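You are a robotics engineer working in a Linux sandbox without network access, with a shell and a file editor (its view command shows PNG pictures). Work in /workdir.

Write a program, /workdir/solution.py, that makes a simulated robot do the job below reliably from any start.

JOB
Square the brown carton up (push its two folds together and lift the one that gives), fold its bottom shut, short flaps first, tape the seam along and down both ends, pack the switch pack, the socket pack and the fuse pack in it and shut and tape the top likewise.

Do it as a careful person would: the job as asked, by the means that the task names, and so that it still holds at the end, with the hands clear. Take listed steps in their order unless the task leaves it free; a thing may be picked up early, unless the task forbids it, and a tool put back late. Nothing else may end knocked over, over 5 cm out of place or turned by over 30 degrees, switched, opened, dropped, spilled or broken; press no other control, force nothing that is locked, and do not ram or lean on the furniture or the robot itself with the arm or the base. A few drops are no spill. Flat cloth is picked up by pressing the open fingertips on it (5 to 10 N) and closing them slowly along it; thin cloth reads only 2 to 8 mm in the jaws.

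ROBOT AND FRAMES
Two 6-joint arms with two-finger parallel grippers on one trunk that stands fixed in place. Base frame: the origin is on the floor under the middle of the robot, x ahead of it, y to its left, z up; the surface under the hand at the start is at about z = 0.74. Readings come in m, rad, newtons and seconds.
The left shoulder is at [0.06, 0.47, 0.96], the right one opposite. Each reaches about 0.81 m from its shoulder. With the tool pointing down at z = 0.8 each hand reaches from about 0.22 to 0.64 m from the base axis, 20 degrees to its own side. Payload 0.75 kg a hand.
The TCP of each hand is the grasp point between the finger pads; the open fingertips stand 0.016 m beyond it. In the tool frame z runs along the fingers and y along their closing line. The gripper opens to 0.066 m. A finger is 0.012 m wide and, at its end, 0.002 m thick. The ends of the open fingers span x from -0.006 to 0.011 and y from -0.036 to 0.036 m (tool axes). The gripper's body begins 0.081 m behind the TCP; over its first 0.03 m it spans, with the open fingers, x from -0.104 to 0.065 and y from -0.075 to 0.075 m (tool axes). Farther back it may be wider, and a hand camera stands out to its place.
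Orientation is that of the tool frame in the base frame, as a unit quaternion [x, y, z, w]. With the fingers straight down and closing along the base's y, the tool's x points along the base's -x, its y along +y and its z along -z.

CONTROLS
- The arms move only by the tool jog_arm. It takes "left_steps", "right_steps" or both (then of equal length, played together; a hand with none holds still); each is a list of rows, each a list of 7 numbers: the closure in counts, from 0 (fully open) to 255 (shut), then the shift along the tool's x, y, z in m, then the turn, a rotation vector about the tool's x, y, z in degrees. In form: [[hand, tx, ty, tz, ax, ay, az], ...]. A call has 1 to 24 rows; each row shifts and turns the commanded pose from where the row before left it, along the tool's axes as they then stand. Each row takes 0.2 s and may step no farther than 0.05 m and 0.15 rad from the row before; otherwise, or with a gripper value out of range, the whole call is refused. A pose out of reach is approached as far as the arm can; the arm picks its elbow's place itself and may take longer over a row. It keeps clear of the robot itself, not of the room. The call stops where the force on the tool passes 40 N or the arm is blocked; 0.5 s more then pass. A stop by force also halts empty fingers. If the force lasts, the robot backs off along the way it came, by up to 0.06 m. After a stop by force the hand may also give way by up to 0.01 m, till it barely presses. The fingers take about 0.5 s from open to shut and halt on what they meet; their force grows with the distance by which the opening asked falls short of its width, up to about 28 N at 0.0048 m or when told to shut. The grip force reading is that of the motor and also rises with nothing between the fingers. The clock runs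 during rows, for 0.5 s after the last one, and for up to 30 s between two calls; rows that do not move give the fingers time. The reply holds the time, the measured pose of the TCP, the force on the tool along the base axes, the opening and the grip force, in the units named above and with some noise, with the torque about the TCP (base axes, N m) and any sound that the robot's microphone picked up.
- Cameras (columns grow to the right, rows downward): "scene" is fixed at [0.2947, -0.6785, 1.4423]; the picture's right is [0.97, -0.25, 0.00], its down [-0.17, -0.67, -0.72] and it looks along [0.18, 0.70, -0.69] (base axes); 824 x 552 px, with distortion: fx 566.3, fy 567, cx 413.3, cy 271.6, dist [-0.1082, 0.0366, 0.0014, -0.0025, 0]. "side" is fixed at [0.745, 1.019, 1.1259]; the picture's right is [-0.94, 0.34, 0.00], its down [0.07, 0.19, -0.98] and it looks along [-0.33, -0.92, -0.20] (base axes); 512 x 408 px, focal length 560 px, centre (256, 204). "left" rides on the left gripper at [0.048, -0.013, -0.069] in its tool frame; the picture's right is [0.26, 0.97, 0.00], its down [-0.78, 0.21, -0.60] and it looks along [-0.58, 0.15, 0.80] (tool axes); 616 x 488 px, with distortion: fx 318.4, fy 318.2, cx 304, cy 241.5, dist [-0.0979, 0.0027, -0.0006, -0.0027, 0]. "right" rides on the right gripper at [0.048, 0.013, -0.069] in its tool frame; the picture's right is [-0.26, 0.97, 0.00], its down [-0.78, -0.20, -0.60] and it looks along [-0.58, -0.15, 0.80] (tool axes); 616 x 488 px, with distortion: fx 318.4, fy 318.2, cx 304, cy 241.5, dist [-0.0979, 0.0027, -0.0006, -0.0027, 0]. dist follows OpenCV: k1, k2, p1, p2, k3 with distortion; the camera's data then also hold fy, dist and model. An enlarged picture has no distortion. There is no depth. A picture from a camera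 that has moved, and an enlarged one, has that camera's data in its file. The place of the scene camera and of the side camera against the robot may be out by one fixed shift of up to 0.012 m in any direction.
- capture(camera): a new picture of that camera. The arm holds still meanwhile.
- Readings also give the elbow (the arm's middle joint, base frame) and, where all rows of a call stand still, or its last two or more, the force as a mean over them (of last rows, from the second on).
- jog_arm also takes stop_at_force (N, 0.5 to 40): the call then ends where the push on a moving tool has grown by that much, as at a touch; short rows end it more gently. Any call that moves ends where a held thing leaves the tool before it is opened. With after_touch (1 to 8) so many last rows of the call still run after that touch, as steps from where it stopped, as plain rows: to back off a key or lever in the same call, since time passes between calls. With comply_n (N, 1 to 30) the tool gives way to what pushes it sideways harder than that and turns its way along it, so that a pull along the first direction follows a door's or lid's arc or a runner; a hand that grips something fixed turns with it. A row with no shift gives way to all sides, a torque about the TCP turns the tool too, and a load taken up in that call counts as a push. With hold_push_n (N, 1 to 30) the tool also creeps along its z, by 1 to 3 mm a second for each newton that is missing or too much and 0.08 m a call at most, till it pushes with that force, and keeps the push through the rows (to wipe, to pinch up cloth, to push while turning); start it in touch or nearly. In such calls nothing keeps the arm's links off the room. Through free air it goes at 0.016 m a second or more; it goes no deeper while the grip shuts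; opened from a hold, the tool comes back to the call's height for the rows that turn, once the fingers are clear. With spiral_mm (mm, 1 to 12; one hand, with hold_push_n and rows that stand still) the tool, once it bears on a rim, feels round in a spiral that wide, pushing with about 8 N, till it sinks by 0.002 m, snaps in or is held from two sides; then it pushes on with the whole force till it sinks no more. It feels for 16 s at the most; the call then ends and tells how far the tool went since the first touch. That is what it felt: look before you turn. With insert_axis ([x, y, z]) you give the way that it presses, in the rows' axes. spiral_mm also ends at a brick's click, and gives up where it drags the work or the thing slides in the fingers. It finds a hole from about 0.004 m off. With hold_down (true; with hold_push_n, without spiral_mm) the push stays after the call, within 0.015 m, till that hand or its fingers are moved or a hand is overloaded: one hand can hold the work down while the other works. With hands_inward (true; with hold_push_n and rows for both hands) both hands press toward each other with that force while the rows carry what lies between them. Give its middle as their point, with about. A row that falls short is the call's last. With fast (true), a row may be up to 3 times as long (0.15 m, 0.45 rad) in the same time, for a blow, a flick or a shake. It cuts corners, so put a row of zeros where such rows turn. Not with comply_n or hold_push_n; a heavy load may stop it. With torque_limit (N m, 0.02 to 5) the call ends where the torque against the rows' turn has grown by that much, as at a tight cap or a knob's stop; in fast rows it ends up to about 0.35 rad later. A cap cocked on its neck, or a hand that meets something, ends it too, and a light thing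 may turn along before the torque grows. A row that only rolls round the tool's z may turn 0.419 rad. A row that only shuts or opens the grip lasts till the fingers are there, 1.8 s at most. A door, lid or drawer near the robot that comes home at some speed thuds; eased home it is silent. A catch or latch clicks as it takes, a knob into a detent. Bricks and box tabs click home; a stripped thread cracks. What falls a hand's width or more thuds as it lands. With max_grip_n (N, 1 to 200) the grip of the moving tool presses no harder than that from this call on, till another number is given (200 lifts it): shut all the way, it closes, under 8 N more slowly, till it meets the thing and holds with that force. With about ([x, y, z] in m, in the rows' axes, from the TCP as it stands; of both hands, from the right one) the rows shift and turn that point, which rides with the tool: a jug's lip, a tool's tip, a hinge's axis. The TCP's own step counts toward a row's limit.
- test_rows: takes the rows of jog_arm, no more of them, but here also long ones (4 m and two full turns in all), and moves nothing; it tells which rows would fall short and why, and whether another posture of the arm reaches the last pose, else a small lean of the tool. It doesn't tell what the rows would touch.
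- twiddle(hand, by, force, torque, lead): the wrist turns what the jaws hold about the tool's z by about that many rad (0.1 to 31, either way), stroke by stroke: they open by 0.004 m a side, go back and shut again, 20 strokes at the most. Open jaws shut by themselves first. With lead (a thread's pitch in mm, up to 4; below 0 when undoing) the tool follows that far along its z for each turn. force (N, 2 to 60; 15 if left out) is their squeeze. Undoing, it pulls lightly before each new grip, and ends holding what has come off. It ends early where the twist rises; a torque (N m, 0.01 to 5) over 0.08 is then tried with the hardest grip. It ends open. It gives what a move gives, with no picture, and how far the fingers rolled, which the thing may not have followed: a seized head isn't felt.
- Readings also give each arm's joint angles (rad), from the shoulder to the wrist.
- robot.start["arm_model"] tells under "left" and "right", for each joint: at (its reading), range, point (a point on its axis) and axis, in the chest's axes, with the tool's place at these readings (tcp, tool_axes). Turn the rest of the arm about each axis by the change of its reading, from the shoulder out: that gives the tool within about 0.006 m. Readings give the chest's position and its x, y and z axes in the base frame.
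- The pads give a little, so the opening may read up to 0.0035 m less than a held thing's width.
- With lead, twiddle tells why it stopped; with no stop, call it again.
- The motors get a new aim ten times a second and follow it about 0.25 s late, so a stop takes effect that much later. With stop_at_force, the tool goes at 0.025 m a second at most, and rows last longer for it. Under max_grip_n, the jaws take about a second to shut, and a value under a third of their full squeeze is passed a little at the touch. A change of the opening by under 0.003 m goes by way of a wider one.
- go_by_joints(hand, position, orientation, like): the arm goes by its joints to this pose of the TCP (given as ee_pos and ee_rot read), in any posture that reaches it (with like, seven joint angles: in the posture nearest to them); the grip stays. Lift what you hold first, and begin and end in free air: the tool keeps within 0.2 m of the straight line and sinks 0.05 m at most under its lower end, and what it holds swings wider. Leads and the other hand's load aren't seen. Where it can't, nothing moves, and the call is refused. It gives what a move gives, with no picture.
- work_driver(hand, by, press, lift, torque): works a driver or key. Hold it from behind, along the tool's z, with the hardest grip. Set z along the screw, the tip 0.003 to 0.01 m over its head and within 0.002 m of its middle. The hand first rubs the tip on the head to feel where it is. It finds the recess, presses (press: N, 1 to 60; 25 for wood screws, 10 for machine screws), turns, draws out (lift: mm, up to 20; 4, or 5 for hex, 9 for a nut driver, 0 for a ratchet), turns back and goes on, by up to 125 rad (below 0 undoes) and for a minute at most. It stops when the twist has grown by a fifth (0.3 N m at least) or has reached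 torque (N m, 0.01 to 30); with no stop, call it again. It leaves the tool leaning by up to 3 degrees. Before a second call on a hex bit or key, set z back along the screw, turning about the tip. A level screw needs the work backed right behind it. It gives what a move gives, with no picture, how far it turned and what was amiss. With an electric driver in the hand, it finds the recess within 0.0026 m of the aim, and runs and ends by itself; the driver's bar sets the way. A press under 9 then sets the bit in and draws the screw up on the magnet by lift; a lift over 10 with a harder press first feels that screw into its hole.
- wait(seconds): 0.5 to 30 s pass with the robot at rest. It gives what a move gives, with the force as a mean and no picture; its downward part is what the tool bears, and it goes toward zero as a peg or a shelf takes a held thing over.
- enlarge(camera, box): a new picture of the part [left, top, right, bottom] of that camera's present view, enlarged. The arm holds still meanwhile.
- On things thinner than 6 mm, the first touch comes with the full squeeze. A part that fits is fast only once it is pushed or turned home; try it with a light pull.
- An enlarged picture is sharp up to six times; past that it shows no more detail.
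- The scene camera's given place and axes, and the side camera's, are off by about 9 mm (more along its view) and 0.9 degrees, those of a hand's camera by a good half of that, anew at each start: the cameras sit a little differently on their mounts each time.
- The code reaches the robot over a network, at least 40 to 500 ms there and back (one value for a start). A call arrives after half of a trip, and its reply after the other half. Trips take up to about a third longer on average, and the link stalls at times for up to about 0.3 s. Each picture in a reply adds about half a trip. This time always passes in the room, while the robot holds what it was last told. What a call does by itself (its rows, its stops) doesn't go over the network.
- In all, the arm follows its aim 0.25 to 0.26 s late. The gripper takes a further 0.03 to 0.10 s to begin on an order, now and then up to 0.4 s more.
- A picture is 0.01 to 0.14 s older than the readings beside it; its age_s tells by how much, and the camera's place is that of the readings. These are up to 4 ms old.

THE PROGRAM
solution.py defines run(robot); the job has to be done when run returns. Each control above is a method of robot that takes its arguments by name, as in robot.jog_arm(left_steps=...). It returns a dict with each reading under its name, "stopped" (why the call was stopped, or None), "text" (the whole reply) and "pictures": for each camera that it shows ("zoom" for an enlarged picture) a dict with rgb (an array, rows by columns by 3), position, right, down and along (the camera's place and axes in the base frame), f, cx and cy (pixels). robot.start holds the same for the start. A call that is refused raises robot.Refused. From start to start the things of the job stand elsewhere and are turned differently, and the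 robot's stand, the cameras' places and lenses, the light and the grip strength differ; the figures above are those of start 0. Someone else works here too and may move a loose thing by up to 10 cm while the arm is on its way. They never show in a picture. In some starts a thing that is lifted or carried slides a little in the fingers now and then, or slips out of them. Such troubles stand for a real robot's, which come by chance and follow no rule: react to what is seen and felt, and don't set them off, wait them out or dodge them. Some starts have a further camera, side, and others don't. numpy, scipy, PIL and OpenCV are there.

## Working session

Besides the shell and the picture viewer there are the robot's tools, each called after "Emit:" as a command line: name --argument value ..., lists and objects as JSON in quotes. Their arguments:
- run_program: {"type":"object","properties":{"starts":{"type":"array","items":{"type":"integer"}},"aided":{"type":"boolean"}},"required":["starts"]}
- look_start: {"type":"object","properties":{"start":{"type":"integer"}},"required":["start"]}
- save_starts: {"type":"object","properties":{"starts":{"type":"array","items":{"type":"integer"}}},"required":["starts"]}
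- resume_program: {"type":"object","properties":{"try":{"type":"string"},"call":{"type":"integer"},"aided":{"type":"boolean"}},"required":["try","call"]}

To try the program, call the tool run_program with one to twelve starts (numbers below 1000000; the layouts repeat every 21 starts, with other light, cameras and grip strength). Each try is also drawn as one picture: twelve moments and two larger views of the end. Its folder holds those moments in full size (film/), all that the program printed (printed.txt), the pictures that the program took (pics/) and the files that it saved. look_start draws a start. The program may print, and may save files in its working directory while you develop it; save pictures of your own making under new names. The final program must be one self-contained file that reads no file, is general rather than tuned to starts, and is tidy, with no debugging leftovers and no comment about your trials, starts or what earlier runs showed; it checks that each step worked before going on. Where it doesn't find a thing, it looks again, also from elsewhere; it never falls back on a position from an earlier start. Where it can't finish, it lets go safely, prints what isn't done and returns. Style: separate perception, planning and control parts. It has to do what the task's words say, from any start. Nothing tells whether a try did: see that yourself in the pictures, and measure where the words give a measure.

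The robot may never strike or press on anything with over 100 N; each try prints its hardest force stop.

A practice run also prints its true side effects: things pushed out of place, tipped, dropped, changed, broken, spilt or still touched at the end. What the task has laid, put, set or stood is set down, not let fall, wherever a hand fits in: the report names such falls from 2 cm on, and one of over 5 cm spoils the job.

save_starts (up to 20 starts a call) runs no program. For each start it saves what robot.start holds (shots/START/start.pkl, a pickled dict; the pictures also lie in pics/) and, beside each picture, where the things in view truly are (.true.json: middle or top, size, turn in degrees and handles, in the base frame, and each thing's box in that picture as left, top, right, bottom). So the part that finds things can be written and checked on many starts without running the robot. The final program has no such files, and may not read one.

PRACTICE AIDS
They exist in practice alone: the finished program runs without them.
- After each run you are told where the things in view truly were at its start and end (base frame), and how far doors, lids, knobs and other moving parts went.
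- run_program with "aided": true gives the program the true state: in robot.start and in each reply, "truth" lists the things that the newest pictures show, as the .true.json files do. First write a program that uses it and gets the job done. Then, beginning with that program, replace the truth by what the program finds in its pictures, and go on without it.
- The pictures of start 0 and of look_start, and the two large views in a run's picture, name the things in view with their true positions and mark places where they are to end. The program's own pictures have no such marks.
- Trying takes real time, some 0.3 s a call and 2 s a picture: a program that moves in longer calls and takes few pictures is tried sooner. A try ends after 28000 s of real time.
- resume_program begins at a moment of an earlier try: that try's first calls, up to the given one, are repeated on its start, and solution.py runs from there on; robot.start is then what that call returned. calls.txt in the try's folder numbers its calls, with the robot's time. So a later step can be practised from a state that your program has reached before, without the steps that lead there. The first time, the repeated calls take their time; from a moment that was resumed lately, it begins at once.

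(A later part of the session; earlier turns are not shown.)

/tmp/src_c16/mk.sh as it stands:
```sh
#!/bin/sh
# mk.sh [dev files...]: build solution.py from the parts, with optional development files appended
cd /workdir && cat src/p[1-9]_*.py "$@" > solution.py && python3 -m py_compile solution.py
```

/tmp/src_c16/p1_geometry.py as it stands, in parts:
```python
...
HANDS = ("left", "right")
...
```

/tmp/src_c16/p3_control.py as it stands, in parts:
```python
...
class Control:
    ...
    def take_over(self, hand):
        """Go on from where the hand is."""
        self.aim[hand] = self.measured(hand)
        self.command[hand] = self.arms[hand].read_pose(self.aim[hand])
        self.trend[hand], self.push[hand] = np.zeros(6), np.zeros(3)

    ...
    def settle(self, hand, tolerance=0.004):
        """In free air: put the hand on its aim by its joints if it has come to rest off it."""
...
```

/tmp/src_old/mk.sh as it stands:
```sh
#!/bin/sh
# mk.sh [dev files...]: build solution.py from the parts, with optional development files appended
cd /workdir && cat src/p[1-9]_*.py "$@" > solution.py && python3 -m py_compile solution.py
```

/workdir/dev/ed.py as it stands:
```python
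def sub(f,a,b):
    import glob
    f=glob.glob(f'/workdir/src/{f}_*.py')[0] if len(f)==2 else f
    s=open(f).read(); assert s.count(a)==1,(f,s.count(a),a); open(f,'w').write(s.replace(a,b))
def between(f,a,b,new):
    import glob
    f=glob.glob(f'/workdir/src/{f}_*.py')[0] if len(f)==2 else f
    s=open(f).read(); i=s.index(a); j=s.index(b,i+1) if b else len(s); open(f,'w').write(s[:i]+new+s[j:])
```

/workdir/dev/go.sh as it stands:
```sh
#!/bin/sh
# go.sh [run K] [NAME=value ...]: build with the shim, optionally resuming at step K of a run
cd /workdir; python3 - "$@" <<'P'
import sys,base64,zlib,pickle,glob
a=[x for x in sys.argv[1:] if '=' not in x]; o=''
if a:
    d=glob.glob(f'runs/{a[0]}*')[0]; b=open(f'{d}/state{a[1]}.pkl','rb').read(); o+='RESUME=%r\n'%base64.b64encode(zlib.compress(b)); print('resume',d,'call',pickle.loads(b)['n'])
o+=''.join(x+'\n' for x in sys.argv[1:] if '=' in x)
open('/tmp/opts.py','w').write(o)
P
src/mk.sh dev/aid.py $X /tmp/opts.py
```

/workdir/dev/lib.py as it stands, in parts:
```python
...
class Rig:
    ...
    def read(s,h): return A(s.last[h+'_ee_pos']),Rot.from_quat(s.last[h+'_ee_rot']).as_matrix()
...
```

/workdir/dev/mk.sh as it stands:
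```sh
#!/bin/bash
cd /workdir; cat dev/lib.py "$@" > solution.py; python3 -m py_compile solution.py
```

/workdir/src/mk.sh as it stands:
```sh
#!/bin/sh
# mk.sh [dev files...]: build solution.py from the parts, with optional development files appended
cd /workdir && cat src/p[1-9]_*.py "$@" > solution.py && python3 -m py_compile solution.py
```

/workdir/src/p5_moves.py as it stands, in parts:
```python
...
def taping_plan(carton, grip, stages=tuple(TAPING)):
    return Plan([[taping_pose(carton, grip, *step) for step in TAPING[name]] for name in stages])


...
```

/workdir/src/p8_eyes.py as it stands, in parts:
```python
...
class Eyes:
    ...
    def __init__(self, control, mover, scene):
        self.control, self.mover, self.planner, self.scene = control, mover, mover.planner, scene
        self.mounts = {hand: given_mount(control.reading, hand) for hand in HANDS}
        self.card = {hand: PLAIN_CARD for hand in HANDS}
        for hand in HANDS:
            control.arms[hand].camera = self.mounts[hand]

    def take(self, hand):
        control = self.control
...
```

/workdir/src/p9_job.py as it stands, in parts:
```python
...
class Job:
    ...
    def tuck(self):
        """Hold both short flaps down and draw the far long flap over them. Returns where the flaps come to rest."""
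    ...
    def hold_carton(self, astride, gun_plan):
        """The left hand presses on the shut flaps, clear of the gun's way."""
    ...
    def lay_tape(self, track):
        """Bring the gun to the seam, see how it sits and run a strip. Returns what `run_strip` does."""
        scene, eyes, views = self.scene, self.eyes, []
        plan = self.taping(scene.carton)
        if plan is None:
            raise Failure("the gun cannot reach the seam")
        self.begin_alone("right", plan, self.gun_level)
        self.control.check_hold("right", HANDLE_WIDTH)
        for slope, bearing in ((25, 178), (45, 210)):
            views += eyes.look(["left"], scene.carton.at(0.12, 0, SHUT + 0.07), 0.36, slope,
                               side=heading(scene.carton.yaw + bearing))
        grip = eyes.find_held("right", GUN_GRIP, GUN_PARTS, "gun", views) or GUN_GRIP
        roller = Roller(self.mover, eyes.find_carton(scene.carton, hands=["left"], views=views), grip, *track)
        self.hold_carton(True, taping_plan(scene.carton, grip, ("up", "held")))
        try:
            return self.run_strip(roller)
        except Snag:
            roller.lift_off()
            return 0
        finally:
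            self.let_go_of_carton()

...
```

```bash
cd /workdir; cat dev/aid.py; sed -n 1,192p src/p4_planning.py
```

```text
# ---------------------------------------------------------------- development shim
import pickle, sys, time, traceback, base64, zlib
np.set_printoptions(precision=3, suppress=True, linewidth=200)
RESUME = None
LAST = 99
EXPERIMENT = None
TRUST = False
JOINTS = []
USUAL = []
LOG = open('log.txt', 'w')
def log(*a, show=False):
    print(*a, file=LOG, flush=True)
    if show: print(*a)
def f3(v, k=1000): return '(' + ' '.join('%.0f' % (k * x) for x in v) + ')'
class Spy:
    def __init__(s, robot):
        s.robot, s.start, s.Refused, s.n, s.truth, s.job = robot, robot.start, robot.Refused, 0, {}, None
        s.keep(robot.start)
    def keep(s, r):
        t = r.get('truth')
        if t:
            for x in (t['things'] if isinstance(t, dict) else t): s.truth[x['name']] = {**x, 'n': s.n}
    def __getattr__(s, name):
        def call(**k):
            try: r = getattr(s.robot, name)(**k)
            except s.Refused as e:
                log('   refused', name, str(e)[:150]); raise
            s.n += 1; s.keep(r)
            names = [f.name + ':%d' % f.lineno if i == 0 else f.name for i, f in enumerate([f for f in traceback.extract_stack()[::-1] if hasattr(Job, f.name) or hasattr(Eyes, f.name)][:2])]
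            o = '%d t%.0f %s %s' % (s.n, r.get('time', 0), name[:4], '<'.join(names))
            if 'left_ee_pos' in r and name != 'capture':
                c = s.job.control; keep = c.reading; c.reading = r
                for h in HANDS:
                    if h + '_steps' in k or k.get('hand') == h or name == 'wait':
                        JOINTS.append((h, c.measured(h), c.command[h], r[h + '_contact_force'], r[h + '_ft_torque'], s.n))
                        o += ' %s%d%s F%s w%.0f' % (h[0].upper(), len(k.get(h + '_steps', [])), f3(c.pose(h)[0]), f3(r[h + '_contact_force'], 1), 1000 * r[h + '_grip_width'])
                c.reading = keep
                if 'right wall' in ' '.join(s.truth): o += ' | ' + brief(s)
            o += ''.join(' ' + l.strip() for l in r.get('text', '').splitlines() if 'heard:' in l)
            log(o)
            if name == 'jog_arm' and not r.get('stopped') and not r['text'].startswith(USUAL[0] if USUAL else '\0'):
                log('   TEXT', r['text'][:400].replace('\n', ' / '))
                if not USUAL: USUAL.append(r['text'][:4])
            if r.get('stopped'): log('%d %s STOP %s' % (s.n, names, r['stopped'][:110]), show=True)
            return r
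        return call
def true_pose(spy):
    T = lambda k: spy.truth.get('brown carton ' + k, {'n': -1})
    fresh = lambda names: max(names, key=lambda k: T(k).get('n', 0))
    wall = fresh(['right wall', 'left wall', 'back wall']); h = unit(-np.array(T(wall)['axis']))
    a = 180 - T(wall)['now'] if wall == 'back wall' else T(wall)['now']
    flap = fresh(['front bottom flap', 'front top flap', 'back bottom flap', 'back top flap'])
    u = np.array(T(flap)['axis']) * (-1 if flap in ('front bottom flap', 'back top flap') else 1); u = unit(u - h * (u @ h)); w = np.cross(u, h)
    k = Carton(0, 0, 0, corner=a); m = k.wall({'right wall': 1, 'left wall': 0, 'back wall': 3}[wall])[0]
    return np.array(T(wall)['centre']) - m[0] * u - m[1] * w, u, h, a
def true_carton(spy):
    c, u, h, a = true_pose(spy); F = lambda m, sides: tuple(spy.truth.get(f'brown carton {k} {m} flap', {}).get('now', 0) for k in sides.split())
    yaw = math.degrees(math.atan2(u[1], u[0]))
    if h[2] > .7: return Carton(c[0], c[1], yaw, False, 180 - a, F('top', 'left right back front'), F('bottom', 'left right back front'))
    return Carton(c[0], c[1], yaw, h[2] > -.7, a, F('bottom', 'left right front back'), F('top', 'left right front back'))
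def brief(spy):
    try:
        c, u, h, a = true_pose(spy); k = true_carton(spy)
        return '%s y%.0f h%.0f u%.0f c%.0f %s' % (f3(c), k.yaw, math.degrees(math.asin(np.clip(h[2], -1, 1))), math.degrees(math.asin(u[2])), k.corner, f3(k.upper, 1))
    except KeyError: return '?'
def plain(x):
    if isinstance(x, Grip): return ('Grip', x.point, x.axes)
    if isinstance(x, Box): return (type(x).__name__, x.name, x.centre, x.axes, x.half)
    if isinstance(x, (Carton, Pack, Gun, Scene)): return (type(x).__name__, *[plain(v) for v in x.__dict__.values()])
    if isinstance(x, dict): return {k: plain(v) for k, v in x.items()}
    if isinstance(x, list): return [plain(v) for v in x]
    return x
def unplain(x):
    if isinstance(x, tuple) and x and isinstance(x[0], str) and x[0] in ('Grip', 'Box', 'Drum', 'Carton', 'Pack', 'Gun', 'Scene'): return globals()[x[0]](*[unplain(v) for v in x[1:]])
    if isinstance(x, dict): return {k: unplain(v) for k, v in x.items()}
    if isinstance(x, list): return [unplain(v) for v in x]
    return x
def arm_state(arms): return {h: (a.offsets, a.seat, a.camera, a.held) for h, a in arms.items()}
RealEyes = Eyes
class Eyes(RealEyes):
    shift = np.zeros(3); taken = []; count = 0
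    @property
    def spy(s): return s.control.robot
    def moved(s, t):
        p = turn(Z, s.shift[2]) @ vec(t.x - .45, t.y + .1, 0) + vec(.45 + s.shift[0], s.shift[1] - .1, 0)
        return replace(t, x=p[0], y=p[1], yaw=t.yaw + s.shift[2])
    def true(s, like):
        T = s.spy.truth
        if isinstance(like, Carton): return s.moved(true_carton(s.spy))
        if isinstance(like, Gun): t = T['red tape gun']; return s.moved(Gun(*t['handles'][0][:2], t['yaw']))
        t = T[like.name]; return s.moved(Pack(like.name, *t['centre'][:2], t['yaw'], like.size, t['foot_top_z'][0]))
    def take(s, hand):
        v = super().take(hand); s.taken.append(v); return v
    def fit(s, *a):
        r = super().fit(*a); s.quality.append(round(float(r[1]), 2)); return r
    def record(s, kind, args, f, views=()):
        s.taken, s.quality, before, t = list(views), [], plain(s.scene), time.process_time()
        try: got = f()
        except Failure as e: got = None; err = e
        s.count += 1
        pickle.dump(dict(kind=kind, args=plain(list(args)), scene=before, arms=arm_state(s.control.arms), card=s.card, mounts=s.mounts, truth=s.spy.truth, shift=s.shift, got=plain(got),
            poses={h: s.control.pose(h) for h in HANDS},
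            views=[(cv2.imencode('.png', v.rgb)[1], v.hand, v.f, v.middle, v.postures, v.openings) for v in s.taken]), open('see%03d_%s.pkl' % (s.spy.n, kind), 'wb'))
        s.note = '%d see %s n%d q%s %.0fs' % (s.spy.n, kind, len(s.taken), s.quality, time.process_time() - t)
        return got
    def judge(s, got, like):
        if not s.spy.truth:
            log(s.note, got and (f3((got.x, got.y)) + ' %.1f' % got.yaw + (' c%.0f %s' % (got.corner, f3(got.upper, 1)) if isinstance(got, Carton) else '')), show=not got)
            if got is None: raise Failure('not seen')
            return got
        t = s.true(like)
        if got is None:
            log(s.note, 'FAILED', show=True)
            if TRUST: raise Failure('not seen')
            return t
        d = [got.x - t.x, got.y - t.y]; dy = wrap(got.yaw - t.yaw, 180 if isinstance(t, Pack) else 360); o = f3(d) + ' %.1f' % dy
        bad = np.hypot(*d) > .006 or abs(dy) > 3
        if isinstance(t, Carton):
            e = np.array(got.upper) - t.upper; o += ' c%.0f %s' % (got.corner - t.corner, f3(e, 1)); bad |= abs(got.corner - t.corner) > 5 or np.abs(e).max() > 12
        log(s.note, 'err', o, 'BAD' if bad else '', show=bad)
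        return t if bad and not TRUST else got
    def survey(s):
        s.record('survey', (), super().survey)
        S = s.scene
        if s.spy.truth:
            s.spy.capture(camera='scene')
            things = [S.carton, S.gun, *S.packs.values()]
            def err(sh):
                s.shift = sh; return np.array([[k.x - s.true(k).x, k.y - s.true(k).y] for k in things]).ravel()
            s.shift = least_squares(err, np.zeros(3), x_scale=[.01, .01, 1]).x
            log(s.note, 'shift', s.shift, 'err', f3(err(s.shift)), f3([wrap(k.yaw - s.true(k).yaw, 180) for k in things], 1), show=True)
    def find_carton(s, expected, likely=(), hands=HANDS, views=()):
        got = s.record('carton', (expected, list(likely)), lambda: RealEyes.find_carton(s, expected, likely, hands, views), views)
        s.scene.carton = s.judge(got, expected); return s.scene.carton
    def find_lying(s, expected, *a):
        return s.judge(s.record('lying', (expected, *a), lambda: RealEyes.find_lying(s, expected, *a)), expected)
    def find_held(s, hand, grip, boxes, colour, views):
        got = s.record('held', (hand, grip, boxes, colour), lambda: RealEyes.find_held(s, hand, grip, boxes, colour, views), views)
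        o = 'none' if got is None else f3(grip.axes.T @ (got.point - grip.point)) + f3(np.degrees(to_rotvec(grip.axes.T @ got.axes)), 1)
        if s.spy.truth and colour != 'gun':
            for g in (grip, got or grip):
                c = g.carried(*s.control.pose(hand))[0]; t = s.true(Pack(colour, 0, 0, 0, (0, 0, 0))); o += ' err' + f3([c[0] - t.x, c[1] - t.y, c[2] - s.spy.truth[colour]['centre'][2]])
        log(s.note, o, show=got is None); return got
RealRoller = Roller
class Roller(RealRoller):
    def truly(s):
        spy = s.control.robot
        if not spy.truth: return ''
        t = spy.truth['red tape gun']; h = np.array(t['handles'][0]); d = unit(np.array(t['centre']) - h); A = s.grip.carried(*s.control.pose('right'))[1]
        A = turn(Z, -spy.job.eyes.shift[2]) @ A; A = from_rotvec(np.cross(unit(A @ vec(.0933, .0173, 0)), d)) @ A; k = true_carton(spy); B = k.axes.T @ A
        return 'true%s%s p%.0f axle%s' % ('' if t['n'] == spy.n else '?', f3((h + A @ ROLLER - k.at(0, 0, SHUT)) @ k.axes), np.degrees(np.arctan2(-B[2, 0], B[0, 0])), f3(B[::2, 2], 57))
    def roll(s, way, *a, **k):
        n = []
        if way is TAPING['beside']: RIPS.clear(); s.lat = []
        for w in way:
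            n += super().roll([w], *a, **k); t = s.truly(); log('     roller', w, f3(s.place()), t, 'give', f3(s.give), 'aside %.0f' % (1000 * s.aside))
            if t.startswith('true(') and a: s.lat.append(int(t.split()[1]))
        RIPS.append(''.join(x[0] for x in n))
        if way is TAPING['cut']: log('  strip', '|'.join(RIPS), f3(s.give), 'lateral', min(s.lat, default=0), max(s.lat, default=0), show=True)
        return n
    def lift_off(s): log('  SNAG', sys.exc_info()[1], '|'.join(RIPS), f3(s.place()), f3(s.give), s.truly(), show=True); super().lift_off()
RIPS = []
def run(robot):
    global given_mount
    spy = Spy(robot); first = 0; t0 = time.time()
    if RESUME:
        st = pickle.loads(zlib.decompress(base64.b64decode(RESUME))); given_mount = lambda r, h: st['mounts'][h]
        spy.n = st['n'] + 1; spy.start = robot.wait(seconds=0.5); spy.keep(spy.start)
    job = spy.job = Job(spy)
    if RESUME:
        first = st['k']; spy.truth = {**st['truth'], **spy.truth} if spy.truth else {}
        for h in HANDS: a = job.arms[h]; a.offsets, a.seat, a.camera, _ = st['arms'][h]; job.control.take_over(h)
        job.scene.__dict__.update(unplain(st['scene']).__dict__); job.work = unplain(st['work']); job.control.opening.update(st['opening'])
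        job.eyes.card, job.eyes.shift, job.eyes.mounts = st['card'], st['shift'], st['mounts']; job.control.command.update(st['command'])
    try:
        for k, (name, step) in list(enumerate(job.steps()))[first:LAST + 1]:
            pickle.dump(dict(k=k, n=spy.n, truth=spy.truth, arms=arm_state(job.arms), scene=plain(job.scene), work=plain(job.work), opening=job.control.opening, command=job.control.command,
                             card=job.eyes.card, shift=job.eyes.shift, mounts=job.eyes.mounts), open('state%d.pkl' % k, 'wb'))
            log('== %d %s @%d %.0fs %s' % (k, name, spy.n, time.time() - t0, brief(spy) if spy.truth else ''), show=True)
            (EXPERIMENT(job, spy) if EXPERIMENT else step())
    except Exception as e:
        log('TROUBLE', repr(e), [(f.name, f.lineno) for f in traceback.extract_tb(e.__traceback__)][1:], show=True)
    log('end @%d %s' % (spy.n, brief(spy) if spy.truth else ''), show=True)
    pickle.dump(JOINTS, open('joints.pkl', 'wb'))
    if not EXPERIMENT: job.withdraw()


# ======================================================================================
# Planning: paths
# ======================================================================================

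@dataclass
class Plan:
    """One way to do a move with one hand: its stages are lists of fingertip poses."""
    stages: list
    cost: float = 0.0
    label: object = None
    path: np.ndarray = None
    room: float = -1.0
    score: float = -99.0


class Planner:
    """Finds joint paths that keep the arms within their range and clear of the scene."""

    def __init__(self, control, scene):
        self.control, self.scene, self.arms = control, scene, control.arms
        self.random = np.random.default_rng(0)

    def clearance(self, hand, q, boxes, opening=None, touch=(), partner=None):
        """Least distance of each posture from the table, the boxes and the other arm.

        Fingers and load may touch what `touch` names; `partner` is the other arm's posture.
        """
        arm = self.arms[hand]
        centres, radii = arm.spheres(np.nan_to_num(q), self.control.opening[hand] if opening is None else opening)
        fingers = np.arange(len(radii)) < FINGERS
        may_touch, first = fingers.copy(), FINGERS + len(BODY_SPHERES)
        may_touch[first:first + len(arm.held)] = True
        gaps = centres[..., 2] - TABLE - radii + ("table" in touch) * may_touch
        for box in boxes:
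            leave = box.name.startswith(tuple(touch)) * may_touch - (box is PLATFORM) * SELF_GUARD * fingers
            gaps = np.minimum(gaps, box.distance(centres) - radii + leave)
        from_base = np.linalg.norm(centres - (arm.shoulder - 0.05 * Z), axis=-1) - 0.085 - radii
        gaps[..., :-4] = np.minimum(gaps, from_base)[..., :-4]
        if partner is not None:
            others, other_radii = self.arms[other(hand)].spheres(partner, self.control.opening[other(hand)])
            apart = np.linalg.norm(centres[..., :, None, :] - others[..., None, :, :], axis=-1) - other_radii
            gaps = np.minimum(gaps, apart.min(-1) - radii)
        return gaps.min(-1)

    def rank(self, hand, plans, boxes, opening=None, touch=(), flips=(False, True), room=0.015):
        """The plans that the arm can follow, best first, each with its joint path."""
        arm, out = self.arms[hand], []
        for plan in plans:
            points, tools = interpolate([pose for stage in plan.stages for pose in stage])
            for flipped in flips:
                path = arm.joints(points, tools, flipped)
                margin = min(joint_margin(path).min(), 0.6 - np.abs(np.diff(path, axis=0)).max(initial=0))
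                if not margin > 0.015:
                    continue
                gap = self.clearance(hand, path, boxes, opening, touch).min()
                travel = np.abs(path[0] - self.control.aim[hand]).sum()
                score = min(margin / 0.2, 1) + 2 * min(gap / room, 1) - plan.cost - 0.02 * travel
                out.append(replace(plan, path=path, room=gap, score=score))
        return sorted(out, key=lambda plan: -plan.score)

    def pair(self, ranked, least=-0.004):
        """The best plans for both hands, of equally many stages, that keep the hands apart."""
        options = sorted(itertools.product(ranked["left"][:8], ranked["right"][:8]),
                         key=lambda both: -both[0].score - both[1].score)
        best = None
        for left, right in options:
            if min(left.room, right.room) < least:
                continue
            joints = {}
            for hand, plan in zip(HANDS, (left, right)):
                poses = [pose for stage in plan.stages for pose in stage]
                joints[hand] = self.arms[hand].joints(*map(np.array, zip(*poses)), plan.path[0, 4] < 0)
            apart = self.clearance("left", joints["left"], [], touch=("table",), partner=joints["right"]).min()
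            score = left.score + right.score + 2 * min(apart / 0.015, 1)
            if apart > least and (best is None or score > best[0]):
                best = score, {"left": left, "right": right}
        if best is None:
            raise Failure("the hands cannot both reach their places")
        return best[1]

    def along(self, ways, step):
        """Joint paths that take each hand straight through its poses, all in step."""
        ways = {hand: [self.control.aimed(hand), *poses] for hand, poses in ways.items()}
        paths = {hand: [] for hand in ways}
        for k in range(len(next(iter(ways.values()))) - 1):
            count = max(len(interpolate(way[k:k + 2], step, 0.11)[0]) - 1 for way in ways.values())
            share = np.arange(1, count + 1)[:, None] / count
            for hand, way in ways.items():
                (p0, r0), (p1, r1) = way[k:k + 2]
                paths[hand] += list(self.arms[hand].joints(
                    p0 + (p1 - p0) * share, r0 @ from_rotvec(to_rotvec(r0.T @ r1) * share),
                    self.control.aim[hand][4] < 0))
        for hand, path in paths.items():
            last = self.control.aim[hand]
            for k, q in enumerate(path):             # hold still at a pose that cannot be taken
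                usable = np.abs(q - last).max() < 1.0 and np.all(np.abs(q - np.clip(q, *JOINT_RANGE.T)) < 0.1)
                path[k] = last = np.clip(q, *JOINT_RANGE.T) if usable else last
        return paths

    def joint_line(self, hand, postures):
        """Rows along straight joint moves. The wrist bends through straight with all else still."""
        corners = [postures[0]]
        for a, b in zip(postures, postures[1:]):
            if a[4] * b[4] < 0:
                middle = a + (b - a) * a[4] / (a[4] - b[4])
                corners += [np.r_[middle[:4], math.copysign(0.26, end[4]), middle[5]] for end in (a, b)]
            corners.append(b)
        path = []
        for a, b in zip(corners, corners[1:]):
            points, tools = self.arms[hand].pose(a + (b - a) * np.linspace(0, 1, 9)[:, None])
            twists = np.arccos(np.clip(((tools[1:] * tools[:-1]).sum((1, 2)) - 1) / 2, -1, 1))
            count = math.ceil(max(8 * np.linalg.norm(np.diff(points, axis=0), axis=1).max() / 0.038,
                                  8 * twists.max() / 0.12, np.abs(b - a).max() / 0.15, 1))
            path += list(a + (b - a) * np.arange(1, count + 1)[:, None] / count)

    def transit(self, hand, goal, allowed=None):
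        """A path through free air to the posture, or None. `allowed` may rule out postures."""
        arm, start = self.arms[hand], self.control.aim[hand]
        boxes, partner = self.scene.boxes(), self.control.aim[other(hand)]
        ends = self.clearance(hand, np.array([start, goal]), boxes, partner=partner)

        def lifted(q, height):
            """The posture higher up. A wrist that is nearly straight stays as it is, so as not to spin."""
            point, tool = arm.pose(q)
            high = arm.joints(point + height * Z, arm.within_reach(point + height * Z, tool), q[4] < 0)
            return high if abs(q[4]) > 0.55 else np.r_[high[:3], q[3:]]

        def routes():
            for up, down in sorted(itertools.product((0, 0.06, 0.13, 0.2), repeat=2), key=sum):
                yield [lifted(q, height) for q, height in ((start, up), (goal, down)) if height]
            for attempt in range(400):
                spread = (0.1 + attempt / 600) * vec(1, 0.7, 0.7, 1.5, 1.2, 1.5)
                vias = [start + (goal - start) * share + spread * self.random.normal(vec(0, -1, 0, 0, 0, 0))
                        for share in ((0.5,), (0.2, 0.8))[attempt % 2]]
                if attempt % 3 == 0:
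                    up, down = self.random.uniform(0.03, 0.15, 2)
                    vias = [lifted(start, up), *vias, lifted(goal, down)]
                yield vias

        best = None
        for vias in routes():
            if any(not joint_margin(q) > 0.05 for q in vias):
                continue
            path = self.joint_line(hand, [start, *vias, goal])
            if allowed is not None and not allowed(path):
                continue
            points = arm.pose(path)[0]
            needed = np.minimum.reduce([np.full(len(path), 0.03)] + [
                gap - 0.004 + 0.15 * np.linalg.norm(points - arm.pose(q)[0], axis=1)
                for gap, q in zip(ends, (start, goal))])
            gaps = self.clearance(hand, path, boxes, partner=partner)
            spare = (gaps - needed).min()
            if spare >= 0:
                return path
            if np.all(gaps > np.minimum(needed - 0.012, 0.008)) and (best is None or spare > best[0]):
                best = spare, path
        return None if best is None else best[1]

    def viewpoints(self, hand, target, distance, slope, used, side):
        """Postures from which a hand's camera sees the target over the fingers, best first.

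        The view should look down by about `slope`, differ from those from the places `used`
        and come from the level direction `side`, if there is one.
        """
        arm, partner = self.arms[hand], self.control.aim[other(hand)]
        bearing, down, roll, flipped = (own.ravel() for own in np.meshgrid(
            np.arange(0, 360, 15), np.arange(25, 86, 10), np.arange(0, 360, 30), (False, True)))
        sight = axis_turns(2, np.radians(bearing)) @ axis_turns(1, np.radians(90 + down))
        tools = sight @ axis_turns(2, np.radians(roll)) @ turn(X, -15) @ arm.camera[1].T
        eyes = target - distance * sight[..., 2]
        q = arm.joints(eyes + tools @ (TIP - arm.camera[0]), tools, flipped)
        able = joint_margin(q) > 0.1
        q, eyes, down = q[able], eyes[able], down[able]
        gap = self.clearance(hand, q, self.scene.boxes(), OPEN, partner=partner)
        score = (np.minimum(joint_margin(q) / 0.3, 1) + 2 * np.minimum(gap / 0.05, 1) - np.abs(down - slope) / 25
                 - 0.2 * np.abs(q - self.control.aim[hand]).sum(1))
        if side is not None:
            score -= 4 * np.linalg.norm(unit((eyes - target)[:, :2]) - side[:2], axis=1)
        for place in used:
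            score -= 3 * np.clip((unit(eyes - target) @ unit(place - target) - 0.6) / 0.4, 0, 1)
        centres, radii = self.arms[other(hand)].spheres(partner)
        for share in (0.35, 0.6, 0.85):
            apart = np.linalg.norm((target + share * (eyes - target))[:, None] - centres, axis=-1) - radii
            score -= np.clip(1 - apart.min(1) / 0.08, 0, 2)
        if target[2] < TABLE + 0.06 and not self.scene.carton.lying:
            score -= 4 * np.any([box.grown(0.006).hides(eyes, target) for box in self.scene.carton.boxes()], axis=0)
        return [q[k] for k in np.argsort(-score) if gap[k] > 0.025]
```

```bash
cd /workdir; sed -n 510,540p runs/082_start60/log.txt | cut -c1-170; echo; grep -c "shift:858<" runs/08[12]*/log.txt | tr '\n' ' '; echo; grep -h "jog_ shift" runs/08[12]*/log.txt | awk '{print $4}' | sed 's/:[0-9]*//' | sort | uniq -c
```

```text
427 t962 jog_ grasp_gun:2580<tape R4(669 -423 792) F(-6 0 5) w66
428 t963 jog_ grasp_gun:2581<tape R4(669 -423 763) F(-6 1 5) w66
429 t965 jog_ take_up:2484<grasp_gun R1(670 -423 763) F(-6 0 4) w22
430 t966 jog_ lift_gun:2596<tape R5(666 -424 812) F(8 -0 -12) w22
431 t970 jog_ begin_alone:2165<lay_tape L16(486 451 1218) F(-1 -0 -5) w66
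432 t976 jog_ begin_alone:2166<lay_tape R24(642 -248 1161) F(3 0 -8) w22
433 t980 jog_ begin_alone:2166<lay_tape R18(524 -197 1051) F(11 6 -2) w22
434 t984 jog_ look:1966<lay_tape L23(425 118 1086) F(1 -1 4) w66
435 t984 jog_ shift:858<look L2(421 114 1123) F(-1 -1 -5) w66
436 t988 jog_ look:1966<lay_tape L15(305 11 1024) F(1 -2 3) w66
437 t0 capt take:1864<take
438 t992 jog_ look:1966<lay_tape L16(287 -106 1107) F(-2 13 -5) w66
439 t0 capt take:1864<take
439 see held n2 q[] 0s (1 0 -1)(0 11 0)
439 see carton n2 q[0.71] 0s (381 -87) -40.3 c93 (87 87 51 53)
440 t999 jog_ hold_carton:2605<lay_tape L24(324 -76 1002) F(2 -12 -0) w66
441 t1003 jog_ hold_carton:2605<lay_tape L17(322 -42 925) F(2 -11 -2) w66
442 t1004 go_b hold_carton:2605<lay_tape L0(323 -38 920) F(-0 -1 3) w66
443 t1006 jog_ hold_carton:2606<lay_tape L7(327 -42 855) F(1 -3 9) w66
444 t1008 jog_ hold_carton:2607<lay_tape L4(327 -41 847) F(-1 3 19) w66
445 t1010 jog_ run_strip:2640<lay_tape R6(518 -196 1000) F(1 -1 -0) w22
     roller (0.147, -0.049, 87) (156 11 -23)  give (0 0 0) aside -14
446 t1010 jog_ run_strip:2640<lay_tape R1(511 -203 995) F(11 5 -3) w22
     roller (0.147, -0.049, 87) (154 0 -28)  give (0 0 0) aside -17
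447 t1013 jog_ run_strip:2641<lay_tape R10(488 -188 996) F(13 3 -4) w22
     roller (0.106, -0.049, 88) (126 -3 -27)  give (-1 0 0) aside -18
448 t1014 jog_ run_strip:2641<lay_tape R1(487 -190 997) F(-6 -5 -7) w22
     roller (0.097, -0.049, 90) (126 -5 -25)  give (3 0 0) aside -17
449 t1015 jog_ run_strip:2641<lay_tape R3(486 -188 1003) F(7 -2 -8) w22
     roller (0.098, -0.043, 89) (126 -4 -20)  give (3 0 0) aside -17
450 t1016 jog_ run_strip:2641<lay_tape R3(482 -187 1010) F(8 -1 -8) w22 heard: rip

runs/081_start20/log.txt:9 runs/081_start41/log.txt:8 runs/081_start44/log.txt:7 runs/081_start45/log.txt:8 runs/081_start46/log.txt:7 runs/081_start47/log.txt:7 runs/081_start48/log.txt:8 runs/081_start49/log.txt:19 runs/081_start50/log.txt:7 runs/081_start51/log.txt:8 runs/081_start52/log.txt:8 runs/081_start53/log.txt:7 runs/082_start49/log.txt:10 runs/082_start54/log.txt:7 runs/082_start55/log.txt:8 runs/082_start56/log.txt:8 runs/082_start57/log.txt:8 runs/082_start58/log.txt:7 runs/082_start59/log.txt:11 runs/082_start60/log.txt:14 runs/082_start61/log.txt:7 runs/082_start62/log.txt:7 runs/082_start63/log.txt:8 runs/082_start64/log.txt:7 
      1 shift<begin
      6 shift<begin_alone
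      1 shift<hold_carton
      1 shift<lay_back
     12 shift<lay_tape
     11 shift<look
    146 shift<push_folds
     24 shift<push_in_turn
      3 shift<survey
```

```bash
cd /workdir; grep -h "STOP" runs/08[012]*/log.txt | cut -c1-120 | head; grep -l "STOP" runs/08[012]*/log.txt; f=$(grep -l "STOP" runs/08[012]*/log.txt | head -1); grep -B8 -A8 "STOP" $f | cut -c1-150 | head -40; echo; grep "tuck" runs/082_start61/log.txt | cut -c1-150
```

```text
439 ['tuck:2411', 'fold_top'] STOP stopped in row 2 (right hand): the held thing left the tool; the commanded pose is no
397 ['tuck:2411', 'fold_top'] STOP stopped in row 2 (right hand): the held thing left the tool; the commanded pose is no
409 ['tuck:2411', 'fold_top'] STOP stopped in row 2 (right hand): the held thing left the tool; the commanded pose is no
313 ['put_in:2485', 'pack'] STOP stopped in row 8 (left hand): the held thing left the tool; the commanded pose is now t
516 ['carry:2325', 'set_straight'] STOP stopped in row 7 (left hand): the force on the tool passed its limit at 48 N (th
517 ['carry:2326', 'set_straight'] STOP stopped in row 9 (left hand): the force on the tool passed its limit at 40 N (th
518 ['carry:2327', 'set_straight'] STOP stopped in row 4 (left hand): the force on the tool passed its limit at 56 N (th
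519 ['carry:2328', 'set_straight'] STOP stopped in row 4 (left hand): the force on the tool passed its limit at 54 N (th
520 ['carry:2329', 'set_straight'] STOP stopped in row 17 (left hand): the force on the tool passed its limit at 40 N (t
521 ['carry:2331', 'set_straight'] STOP stopped in row 12 (left hand): the force on the tool passed its limit at 40 N (t
runs/081_start41/log.txt
runs/081_start47/log.txt
runs/081_start48/log.txt
runs/081_start49/log.txt
runs/081_start51/log.txt
runs/081_start53/log.txt
runs/082_start54/log.txt
runs/082_start56/log.txt
runs/082_start59/log.txt
runs/082_start61/log.txt
432 t957 jog_ begin:2143<tuck L3(325 -32 949) F(1 -1 2) w0
433 t961 jog_ begin:2143<tuck R15(490 -54 955) F(-14 -10 -3) w66
434 t962 jog_ tuck:2407<fold_top L5(324 -33 899) F(1 -1 3) w0 R5(491 -54 894) F(-15 -9 -1) w66
435 t966 jog_ tuck:2408<fold_top L15(323 -34 841) F(1 -1 5) w0 R15(468 -71 835) F(4 3 7) w66
436 t967 jog_ tuck:2411<fold_top R3(461 -71 843) F(8 8 8) w66
437 t968 jog_ tuck:2411<fold_top R4(454 -76 855) F(5 6 10) w66
438 t970 jog_ tuck:2411<fold_top R2(452 -79 852) F(5 5 12) w53
439 t971 jog_ tuck:2411<fold_top R2(453 -79 854) F(0 2 1) w46
439 ['tuck:2411', 'fold_top'] STOP stopped in row 2 (right hand): the held thing left the tool; the commanded pose is now the measured one
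440 t980 wait tuck:2412<fold_top L0(323 -34 841) F(-0 -1 0) w0 R0(455 -78 857) F(2 1 2) w42
441 t983 jog_ tuck:2414<fold_top L15(323 -36 970) F(-0 -0 -5) w0 R15(474 -142 953) F(-1 0 -5) w66
442 t987 jog_ look:1955<find_carton L13(206 -2 1026) F(2 -9 1) w66
443 t989 jog_ look:1955<find_carton R7(416 -230 1052) F(0 1 -6) w66
444 t0 capt take:1855<take
445 t0 capt take:1855<take
445 see carton n2 q[0.73] 1s (374 -71) -51.4 c91 (84 75 -16 15)
446 t996 jog_ begin:2143<push_in_turn L24(433 -23 984) F(-8 10 -2) w0

356 t897 jog_ begin:2159<tuck L17(319 -40 948) F(-0 -1 3) w0
357 t901 jog_ begin:2159<tuck R14(484 -49 957) F(-14 -10 -2) w66
358 t902 jog_ tuck:2438<fold_top L5(318 -40 900) F(-0 -1 3) w0 R5(486 -49 896) F(-14 -9 -2) w66
359 t906 jog_ tuck:2439<fold_top L15(318 -42 841) F(0 -1 4) w0 R15(464 -69 836) F(-3 -0 6) w65
360 t908 jog_ tuck:2442<fold_top R3(456 -67 843) F(7 8 8) w65
361 t909 jog_ tuck:2442<fold_top R4(450 -72 855) F(4 7 9) w65
362 t910 jog_ tuck:2442<fold_top R2(448 -75 851) F(8 9 6) w52
363 t912 jog_ tuck:2442<fold_top R2(449 -76 854) F(-1 1 1) w45
363 ['tuck:2442', 'fold_top'] STOP stopped in row 2 (right hand): the held thing left the tool; the commanded pose is now the measured one
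364 t921 wait tuck:2443<fold_top L0(318 -42 841) F(1 0 2) w0 R0(449 -75 856) F(0 2 1) w42
365 t925 jog_ tuck:2445<fold_top L15(319 -40 972) F(0 -1 -4) w0 R15(476 -137 952) F(0 0 -4) w66
```

```bash
cd /workdir; for r in runs/08[12]*; do s=$(grep -c "tuck.*STOP" $r/log.txt); echo "$r stop=$s $(grep -A1 'wait tuck' $r/log.txt | head -2 | grep -o 'L[0-9]*([^)]*)' | tr '\n' ' ')"; done; grep -h "STOP" runs/082*/log.txt | cut -c1-150
```

```text
runs/081_start20 stop=0 L0(324 -41 838) L15(325 -42 960) 
runs/081_start41 stop=1 L0(323 -34 841) L15(323 -36 970) 
runs/081_start44 stop=0 L0(345 -29 839) L15(345 -29 959) 
runs/081_start45 stop=0 L0(314 -37 840) L15(315 -35 959) 
runs/081_start46 stop=0 L0(321 -36 838) L15(321 -36 957) 
runs/081_start47 stop=1 L0(324 -32 840) L15(322 -33 971) 
runs/081_start48 stop=1 L0(311 -39 843) L15(311 -39 972) 
runs/081_start49 stop=0 L0(248 86 835) L15(248 83 962) 
runs/081_start50 stop=0 L0(320 -37 839) L15(321 -36 959) 
runs/081_start51 stop=1 L0(316 -38 840) L15(317 -38 968) 
runs/081_start52 stop=0 L0(318 -41 835) L15(316 -42 955) 
runs/081_start53 stop=1 L0(317 -39 840) L15(316 -41 969) 
runs/082_start49 stop=0 L0(321 -40 838) L15(320 -41 957) 
runs/082_start54 stop=0 
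runs/082_start55 stop=0 L0(325 -29 839) L15(327 -27 959) 
runs/082_start56 stop=1 L0(328 -48 841) L15(328 -47 971) 
runs/082_start57 stop=0 L0(322 -41 839) L15(323 -39 958) 
runs/082_start58 stop=0 
runs/082_start59 stop=1 L0(325 -34 842) L15(326 -33 972) 
runs/082_start60 stop=0 L0(329 -36 837) L15(326 -38 956) 
runs/082_start61 stop=1 L0(318 -42 841) L15(319 -40 972) 
runs/082_start62 stop=0 L0(323 -46 839) L15(323 -45 958) 
runs/082_start63 stop=0 L0(309 -42 840) L15(309 -41 959) 
runs/082_start64 stop=0 L0(318 -39 839) L15(317 -39 959) 
194 ['lay_back:2497', 'tape'] STOP stopped in row 2 (right hand): the held thing left the tool; the commanded pose is now the measured one
370 ['tuck:2442', 'fold_top'] STOP stopped in row 2 (right hand): the held thing left the tool; the commanded pose is now the measured one
380 ['tuck:2442', 'fold_top'] STOP stopped in row 2 (right hand): the held thing left the tool; the commanded pose is now the measured one
363 ['tuck:2442', 'fold_top'] STOP stopped in row 2 (right hand): the held thing left the tool; the commanded pose is now the measured one
```

```bash
cd /workdir; rm -rf /tmp/src_c17; cp -r src /tmp/src_c17; python3 - <<'P'
exec(open('dev/ed.py').read())
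sub('p3','''                for hand in HANDS:
                    self.take_over(hand)
                self.adrift = set(HANDS)
                return stopped''','''                for hand in parts:
                    self.take_over(hand)
                self.adrift.update(HANDS if stopped else parts)
                return stopped''')
sub('p9','''        self.hold_carton(True, taping_plan(scene.carton, grip, ("up", "held")))
        try:''','''        self.hold_carton(True, taping_plan(scene.carton, grip, ("up", "held")))
        self.control.settle("right", 0.008)
        try:''')
P
grep -n "settle(" src/p*.py; grep -h "begin_alone.*lay_tape" runs/082*/log.txt | awk '{print $3}' | sort | uniq -c; dev/go.sh TRUST=True
```

```text
src/p3_control.py:111:    def settle(self, hand, tolerance=0.004):
src/p4_planning.py:250:        self.control.settle(hand)
src/p9_job.py:298:                self.control.settle("right")
src/p9_job.py:423:        self.control.settle(hand)
src/p9_job.py:571:        self.control.settle("right", 0.008)
     16 go_b
     67 jog_
```

```bash
cd /workdir; python3 - <<'P'
exec(open('dev/ed.py').read())
sub('p9','''        self.control.settle("right", 0.008)
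''','')
P
dev/go.sh TRUST=True
```

```text
(no output)
```

Emit:
run_program --starts '[58,65,66,67,68,69,70,71,72,73,74,75]'

```text
start 58: the program ran to its end; ended at 1344 s after 549 calls; force stops 0; side effects: none; picture: runs/084_start58/film.png
truly, at the start (base frame, m): brown carton middle [0.307, -0.133, 0.742], turned -85.0 degrees; switch pack middle [0.241, 0.068, 0.757], turned 128.0 degrees; brown carton inside top [0.262, -0.137, 0.818], turned -85.0 degrees; socket pack middle [0.392, 0.076, 0.759], turned -18.0 degrees; fuse pack middle [0.602, -0.17, 0.757], turned 92.0 degrees; red tape gun middle [0.443, -0.465, 0.769], turned 16.0 degrees; brown carton right top flap middle [0.408, -0.31, 0.744], turned to -0.0 degrees (shut 90.0, open 0.0); brown carton back top flap middle [0.408, -0.275, 0.751], turned to 0.0 degrees (shut 90.0, open 0.0); brown carton left wall middle [0.303, -0.098, 0.748], turned to 2.0 degrees (shut 90.0, open 0.0); brown carton right wall middle [0.323, -0.318, 0.744], turned to 2.0 degrees (shut 90.0, open 0.0); brown carton left bottom flap middle [0.219, -0.106, 0.748], turned to 0.0 degrees (shut 90.0, open 0.0); brown carton back wall middle [0.32, -0.283, 0.751], turned to 178.0 degrees (shut 90.0, open 0.0); brown carton left top flap middle [0.388, -0.091, 0.748], turned to 0.0 degrees (shut 90.0, open 0.0); brown carton front bottom flap middle [0.218, -0.141, 0.742], turned to 0.0 degrees (shut 90.0, open 0.0); brown carton front top flap middle [0.395, -0.125, 0.742], turned to 0.0 degrees (shut 90.0, open 0.0); brown carton right bottom flap middle [0.238, -0.325, 0.744], turned to -0.0 degrees (shut 90.0, open 0.0)
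truly, at the end (base frame, m): brown carton middle [0.429, -0.025, 0.792], turned -37.0 degrees; switch pack middle [0.421, -0.115, 0.764], turned 143.0 degrees; brown carton inside top [0.382, -0.086, 0.748], turned -37.0 degrees; socket pack middle [0.42, -0.114, 0.8], turned -38.0 degrees; fuse pack middle [0.336, -0.048, 0.764], turned -38.0 degrees; brown carton right top flap middle [0.441, -0.131, 0.839], turned to 89.9 degrees (shut 90.0, open 0.0); brown carton back top flap middle [0.359, -0.117, 0.843], turned to 90.1 degrees (shut 90.0, open 0.0)
truly, parts that move: brown carton right top flap turns from 90 (shut) to 0 (open) degrees: -0 at the start, -106.4 to 104.3 on the way, 89.9 at the end; brown carton back top flap turns from 90 (shut) to 0 (open) degrees: 0 at the start, -33.8 to 90.3 on the way, 90.1 at the end; brown carton left wall turns from 90 (shut) to 0 (open) degrees: 2 at the start, 2 to 135 on the way, 89.9 at the end; brown carton right wall turns from 90 (shut) to 0 (open) degrees: 2 at the start, 2 to 135 on the way, 89.9 at the end; brown carton left bottom flap turns from 90 (shut) to 0 (open) degrees: 0 at the start, 0 to 150.7 on the way, 89.7 at the end; brown carton back wall turns from 90 (shut) to 0 (open) degrees: 178 at the start, 45 to 178 on the way, 90.1 at the end; brown carton left top flap turns from 90 (shut) to 0 (open) degrees: 0 at the start, -102 to 99.6 on the way, 89.8 at the end; brown carton front bottom flap turns from 90 (shut) to 0 (open) degrees: 0 at the start, -0.7 to 90.4 on the way, 90 at the end
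== 0 look the table over @0 0s 
== 1 square the carton up @40 129s 
== 2 stand the carton bottom up @105 217s 
== 3 fold the bottom shut @120 238s 
== 4 tape the bottom @158 276s 
  strip |rrr||rrrr|rrrrrr|r|||r|||||r||||s (-9 0 -4) lateral 0 0
== 5 stand the carton on its bottom @235 388s 
== 6 open the top flaps wide @249 433s 
== 7 pack the switch pack @295 505s 
== 8 pack the socket pack @316 546s 
== 9 pack the fuse pack @345 602s 
== 10 fold the top shut @386 664s 
== 11 tape the top @454 749s 
  strip |rrr||rrrrr|rrrrrr|r|||r|r||||r|s (-10 0 -7) lateral 0 0
end @547

start 65: the program ran to its end; ended at 1229 s after 532 calls; force stops 0; side effects: none; picture: runs/084_start65/film.png
truly, at the start (base frame, m): brown carton middle [0.447, -0.16, 0.742], turned -66.0 degrees; switch pack middle [0.461, 0.164, 0.757], turned -152.0 degrees; brown carton inside top [0.406, -0.178, 0.818], turned -66.0 degrees; socket pack middle [0.637, 0.156, 0.759], turned -32.0 degrees; fuse pack middle [0.525, 0.036, 0.757], turned 87.0 degrees; brown carton left bottom flap middle [0.355, -0.162, 0.748], turned to 0.0 degrees (shut 90.0, open 0.0); brown carton front bottom flap middle [0.366, -0.196, 0.742], turned to 0.0 degrees (shut 90.0, open 0.0); brown carton left wall middle [0.433, -0.128, 0.748], turned to 2.0 degrees (shut 90.0, open 0.0); brown carton back bottom flap middle [0.427, -0.333, 0.751], turned to 0.0 degrees (shut 90.0, open 0.0); brown carton back wall middle [0.508, -0.296, 0.751], turned to 178.0 degrees (shut 90.0, open 0.0); brown carton left top flap middle [0.51, -0.093, 0.748], turned to 0.0 degrees (shut 90.0, open 0.0); brown carton right bottom flap middle [0.445, -0.363, 0.744], turned to -0.0 degrees (shut 90.0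, open 0.0); brown carton front top flap middle [0.528, -0.123, 0.742], turned to 0.0 degrees (shut 90.0, open 0.0); brown carton right wall middle [0.522, -0.329, 0.744], turned to 2.0 degrees (shut 90.0, open 0.0); brown carton back top flap middle [0.589, -0.26, 0.751], turned to 0.0 degrees (shut 90.0, open 0.0)
truly, at the end (base frame, m): brown carton middle [0.482, -0.031, 0.792], turned -39.0 degrees; switch pack middle [0.473, -0.12, 0.764], turned -39.0 degrees; brown carton inside top [0.434, -0.091, 0.748], turned -39.0 degrees; socket pack middle [0.474, -0.12, 0.8], turned -41.0 degrees; fuse pack middle [0.387, -0.057, 0.764], turned 142.0 degrees; brown carton back top flap middle [0.411, -0.123, 0.843], turned to 90.0 degrees (shut 90.0, open 0.0); brown carton right top flap middle [0.492, -0.138, 0.839], turned to 89.8 degrees (shut 90.0, open 0.0)
truly, parts that move: brown carton left bottom flap turns from 90 (shut) to 0 (open) degrees: 0 at the start, 0 to 149.7 on the way, 89.7 at the end; brown carton front bottom flap turns from 90 (shut) to 0 (open) degrees: 0 at the start, -3.7 to 90.4 on the way, 90 at the end; brown carton left wall turns from 90 (shut) to 0 (open) degrees: 2 at the start, 2 to 135 on the way, 89.4 at the end; brown carton back bottom flap turns from 90 (shut) to 0 (open) degrees: 0 at the start, -4.2 to 90.4 on the way, 90 at the end; brown carton back wall turns from 90 (shut) to 0 (open) degrees: 178 at the start, 45 to 178 on the way, 90.6 at the end; brown carton left top flap turns from 90 (shut) to 0 (open) degrees: 0 at the start, -102.5 to 96.9 on the way, 89.8 at the end; brown carton right bottom flap turns from 90 (shut) to 0 (open) degrees: -0 at the start, -0 to 151.4 on the way, 89.7 at the end; brown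 carton front top flap turns from 90 (shut) to 0 (open) degrees: 0 at the start, -36.4 to 90.3 on the way, 90.2 at the end
== 0 look the table over @0 0s 
== 1 square the carton up @40 126s 
== 2 stand the carton bottom up @87 191s 
== 3 fold the bottom shut @102 211s 
== 4 tape the bottom @140 250s 
  strip |rr||r|r|rrrr|rrrrrr||||r||||||r|||s (-8 0 -2) lateral 0 0
== 5 stand the carton on its bottom @220 345s 
== 6 open the top flaps wide @249 433s 
== 7 pack the switch pack @287 476s 
== 8 pack the socket pack @309 514s 
== 9 pack the fuse pack @336 564s 
== 10 fold the top shut @371 618s 
== 11 tape the top @438 687s 
  strip |rrr||rrrrr|rrrrrr|r|||r||r||||r|s (-11 0 -3) lateral 0 0
end @530

start 66: the program ran to its end; ended at 1214 s after 505 calls; force stops 0; side effects: none; picture: runs/084_start66/film.png
truly, at the start (base frame, m): brown carton middle [0.441, -0.016, 0.742], turned -81.0 degrees; switch pack middle [0.394, 0.199, 0.757], turned -23.0 degrees; brown carton inside top [0.397, -0.023, 0.818], turned -81.0 degrees; socket pack middle [0.609, 0.167, 0.759], turned -26.0 degrees; fuse pack middle [0.633, -0.07, 0.757], turned 108.0 degrees; brown carton back bottom flap middle [0.376, -0.178, 0.751], turned to 0.0 degrees (shut 90.0, open 0.0); brown carton right bottom flap middle [0.386, -0.212, 0.744], turned to -0.0 degrees (shut 90.0, open 0.0); brown carton left wall middle [0.436, 0.019, 0.748], turned to 2.0 degrees (shut 90.0, open 0.0); brown carton left bottom flap middle [0.352, 0.006, 0.748], turned to 0.0 degrees (shut 90.0, open 0.0); brown carton back wall middle [0.464, -0.164, 0.751], turned to 178.0 degrees (shut 90.0, open 0.0); brown carton front bottom flap middle [0.353, -0.03, 0.742], turned to 0.0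 degrees (shut 90.0, open 0.0); brown carton right wall middle [0.47, -0.199, 0.744], turned to 2.0 degrees (shut 90.0, open 0.0); brown carton left top flap middle [0.52, 0.032, 0.748], turned to 0.0 degrees (shut 90.0, open 0.0); brown carton front top flap middle [0.529, -0.002, 0.742], turned to 0.0 degrees (shut 90.0, open 0.0); brown carton back top flap middle [0.552, -0.151, 0.751], turned to 0.0 degrees (shut 90.0, open 0.0); red tape gun middle [0.43, -0.377, 0.769], turned -2.0 degrees
truly, at the end (base frame, m): brown carton middle [0.431, -0.009, 0.792], turned -44.0 degrees; switch pack middle [0.412, -0.097, 0.764], turned -44.0 degrees; brown carton inside top [0.377, -0.064, 0.748], turned -44.0 degrees; socket pack middle [0.41, -0.097, 0.8], turned -44.0 degrees; fuse pack middle [0.337, -0.023, 0.764], turned 136.0 degrees
truly, parts that move: brown carton back bottom flap turns from 90 (shut) to 0 (open) degrees: 0 at the start, -0.4 to 90.4 on the way, 90 at the end; brown carton right bottom flap turns from 90 (shut) to 0 (open) degrees: -0 at the start, -0 to 151.1 on the way, 89.7 at the end; brown carton left wall turns from 90 (shut) to 0 (open) degrees: 2 at the start, 2 to 135 on the way, 88.3 at the end; brown carton left bottom flap turns from 90 (shut) to 0 (open) degrees: 0 at the start, 0 to 150.1 on the way, 89.7 at the end; brown carton back wall turns from 90 (shut) to 0 (open) degrees: 178 at the start, 45 to 178 on the way, 91.7 at the end; brown carton front bottom flap turns from 90 (shut) to 0 (open) degrees: 0 at the start, -0.2 to 90.4 on the way, 90 at the end; brown carton right wall turns from 90 (shut) to 0 (open) degrees: 2 at the start, 2 to 135 on the way, 88.3 at the end; brown carton left top flap turns from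 90 (shut) to 0 (open) degrees: 0 at the start, -102.8 to 97.1 on the way, 89.9 at the end
== 0 look the table over @0 0s 
== 1 square the carton up @40 115s 
== 2 stand the carton bottom up @96 194s 
== 3 fold the bottom shut @110 212s 
== 4 tape the bottom @147 251s 
  strip |rrr|r|rr|rrrrrr|r|||r|r|||||r|s (-7 0 -2) lateral 0 0
== 5 stand the carton on its bottom @222 360s 
== 6 open the top flaps wide @240 408s 
== 7 pack the switch pack @277 449s 
== 8 pack the socket pack @297 484s 
== 9 pack the fuse pack @329 553s 
== 10 fold the top shut @362 605s 
== 11 tape the top @431 685s 
  strip |rrr|r|rrrr|rrrrrr|r|||r|r|||||r|s (-4 0 -3) lateral 0 0
end @503

start 67: the program ran to its end; ended at 1267 s after 523 calls; force stops 0; side effects: none; picture: runs/084_start67/film.png
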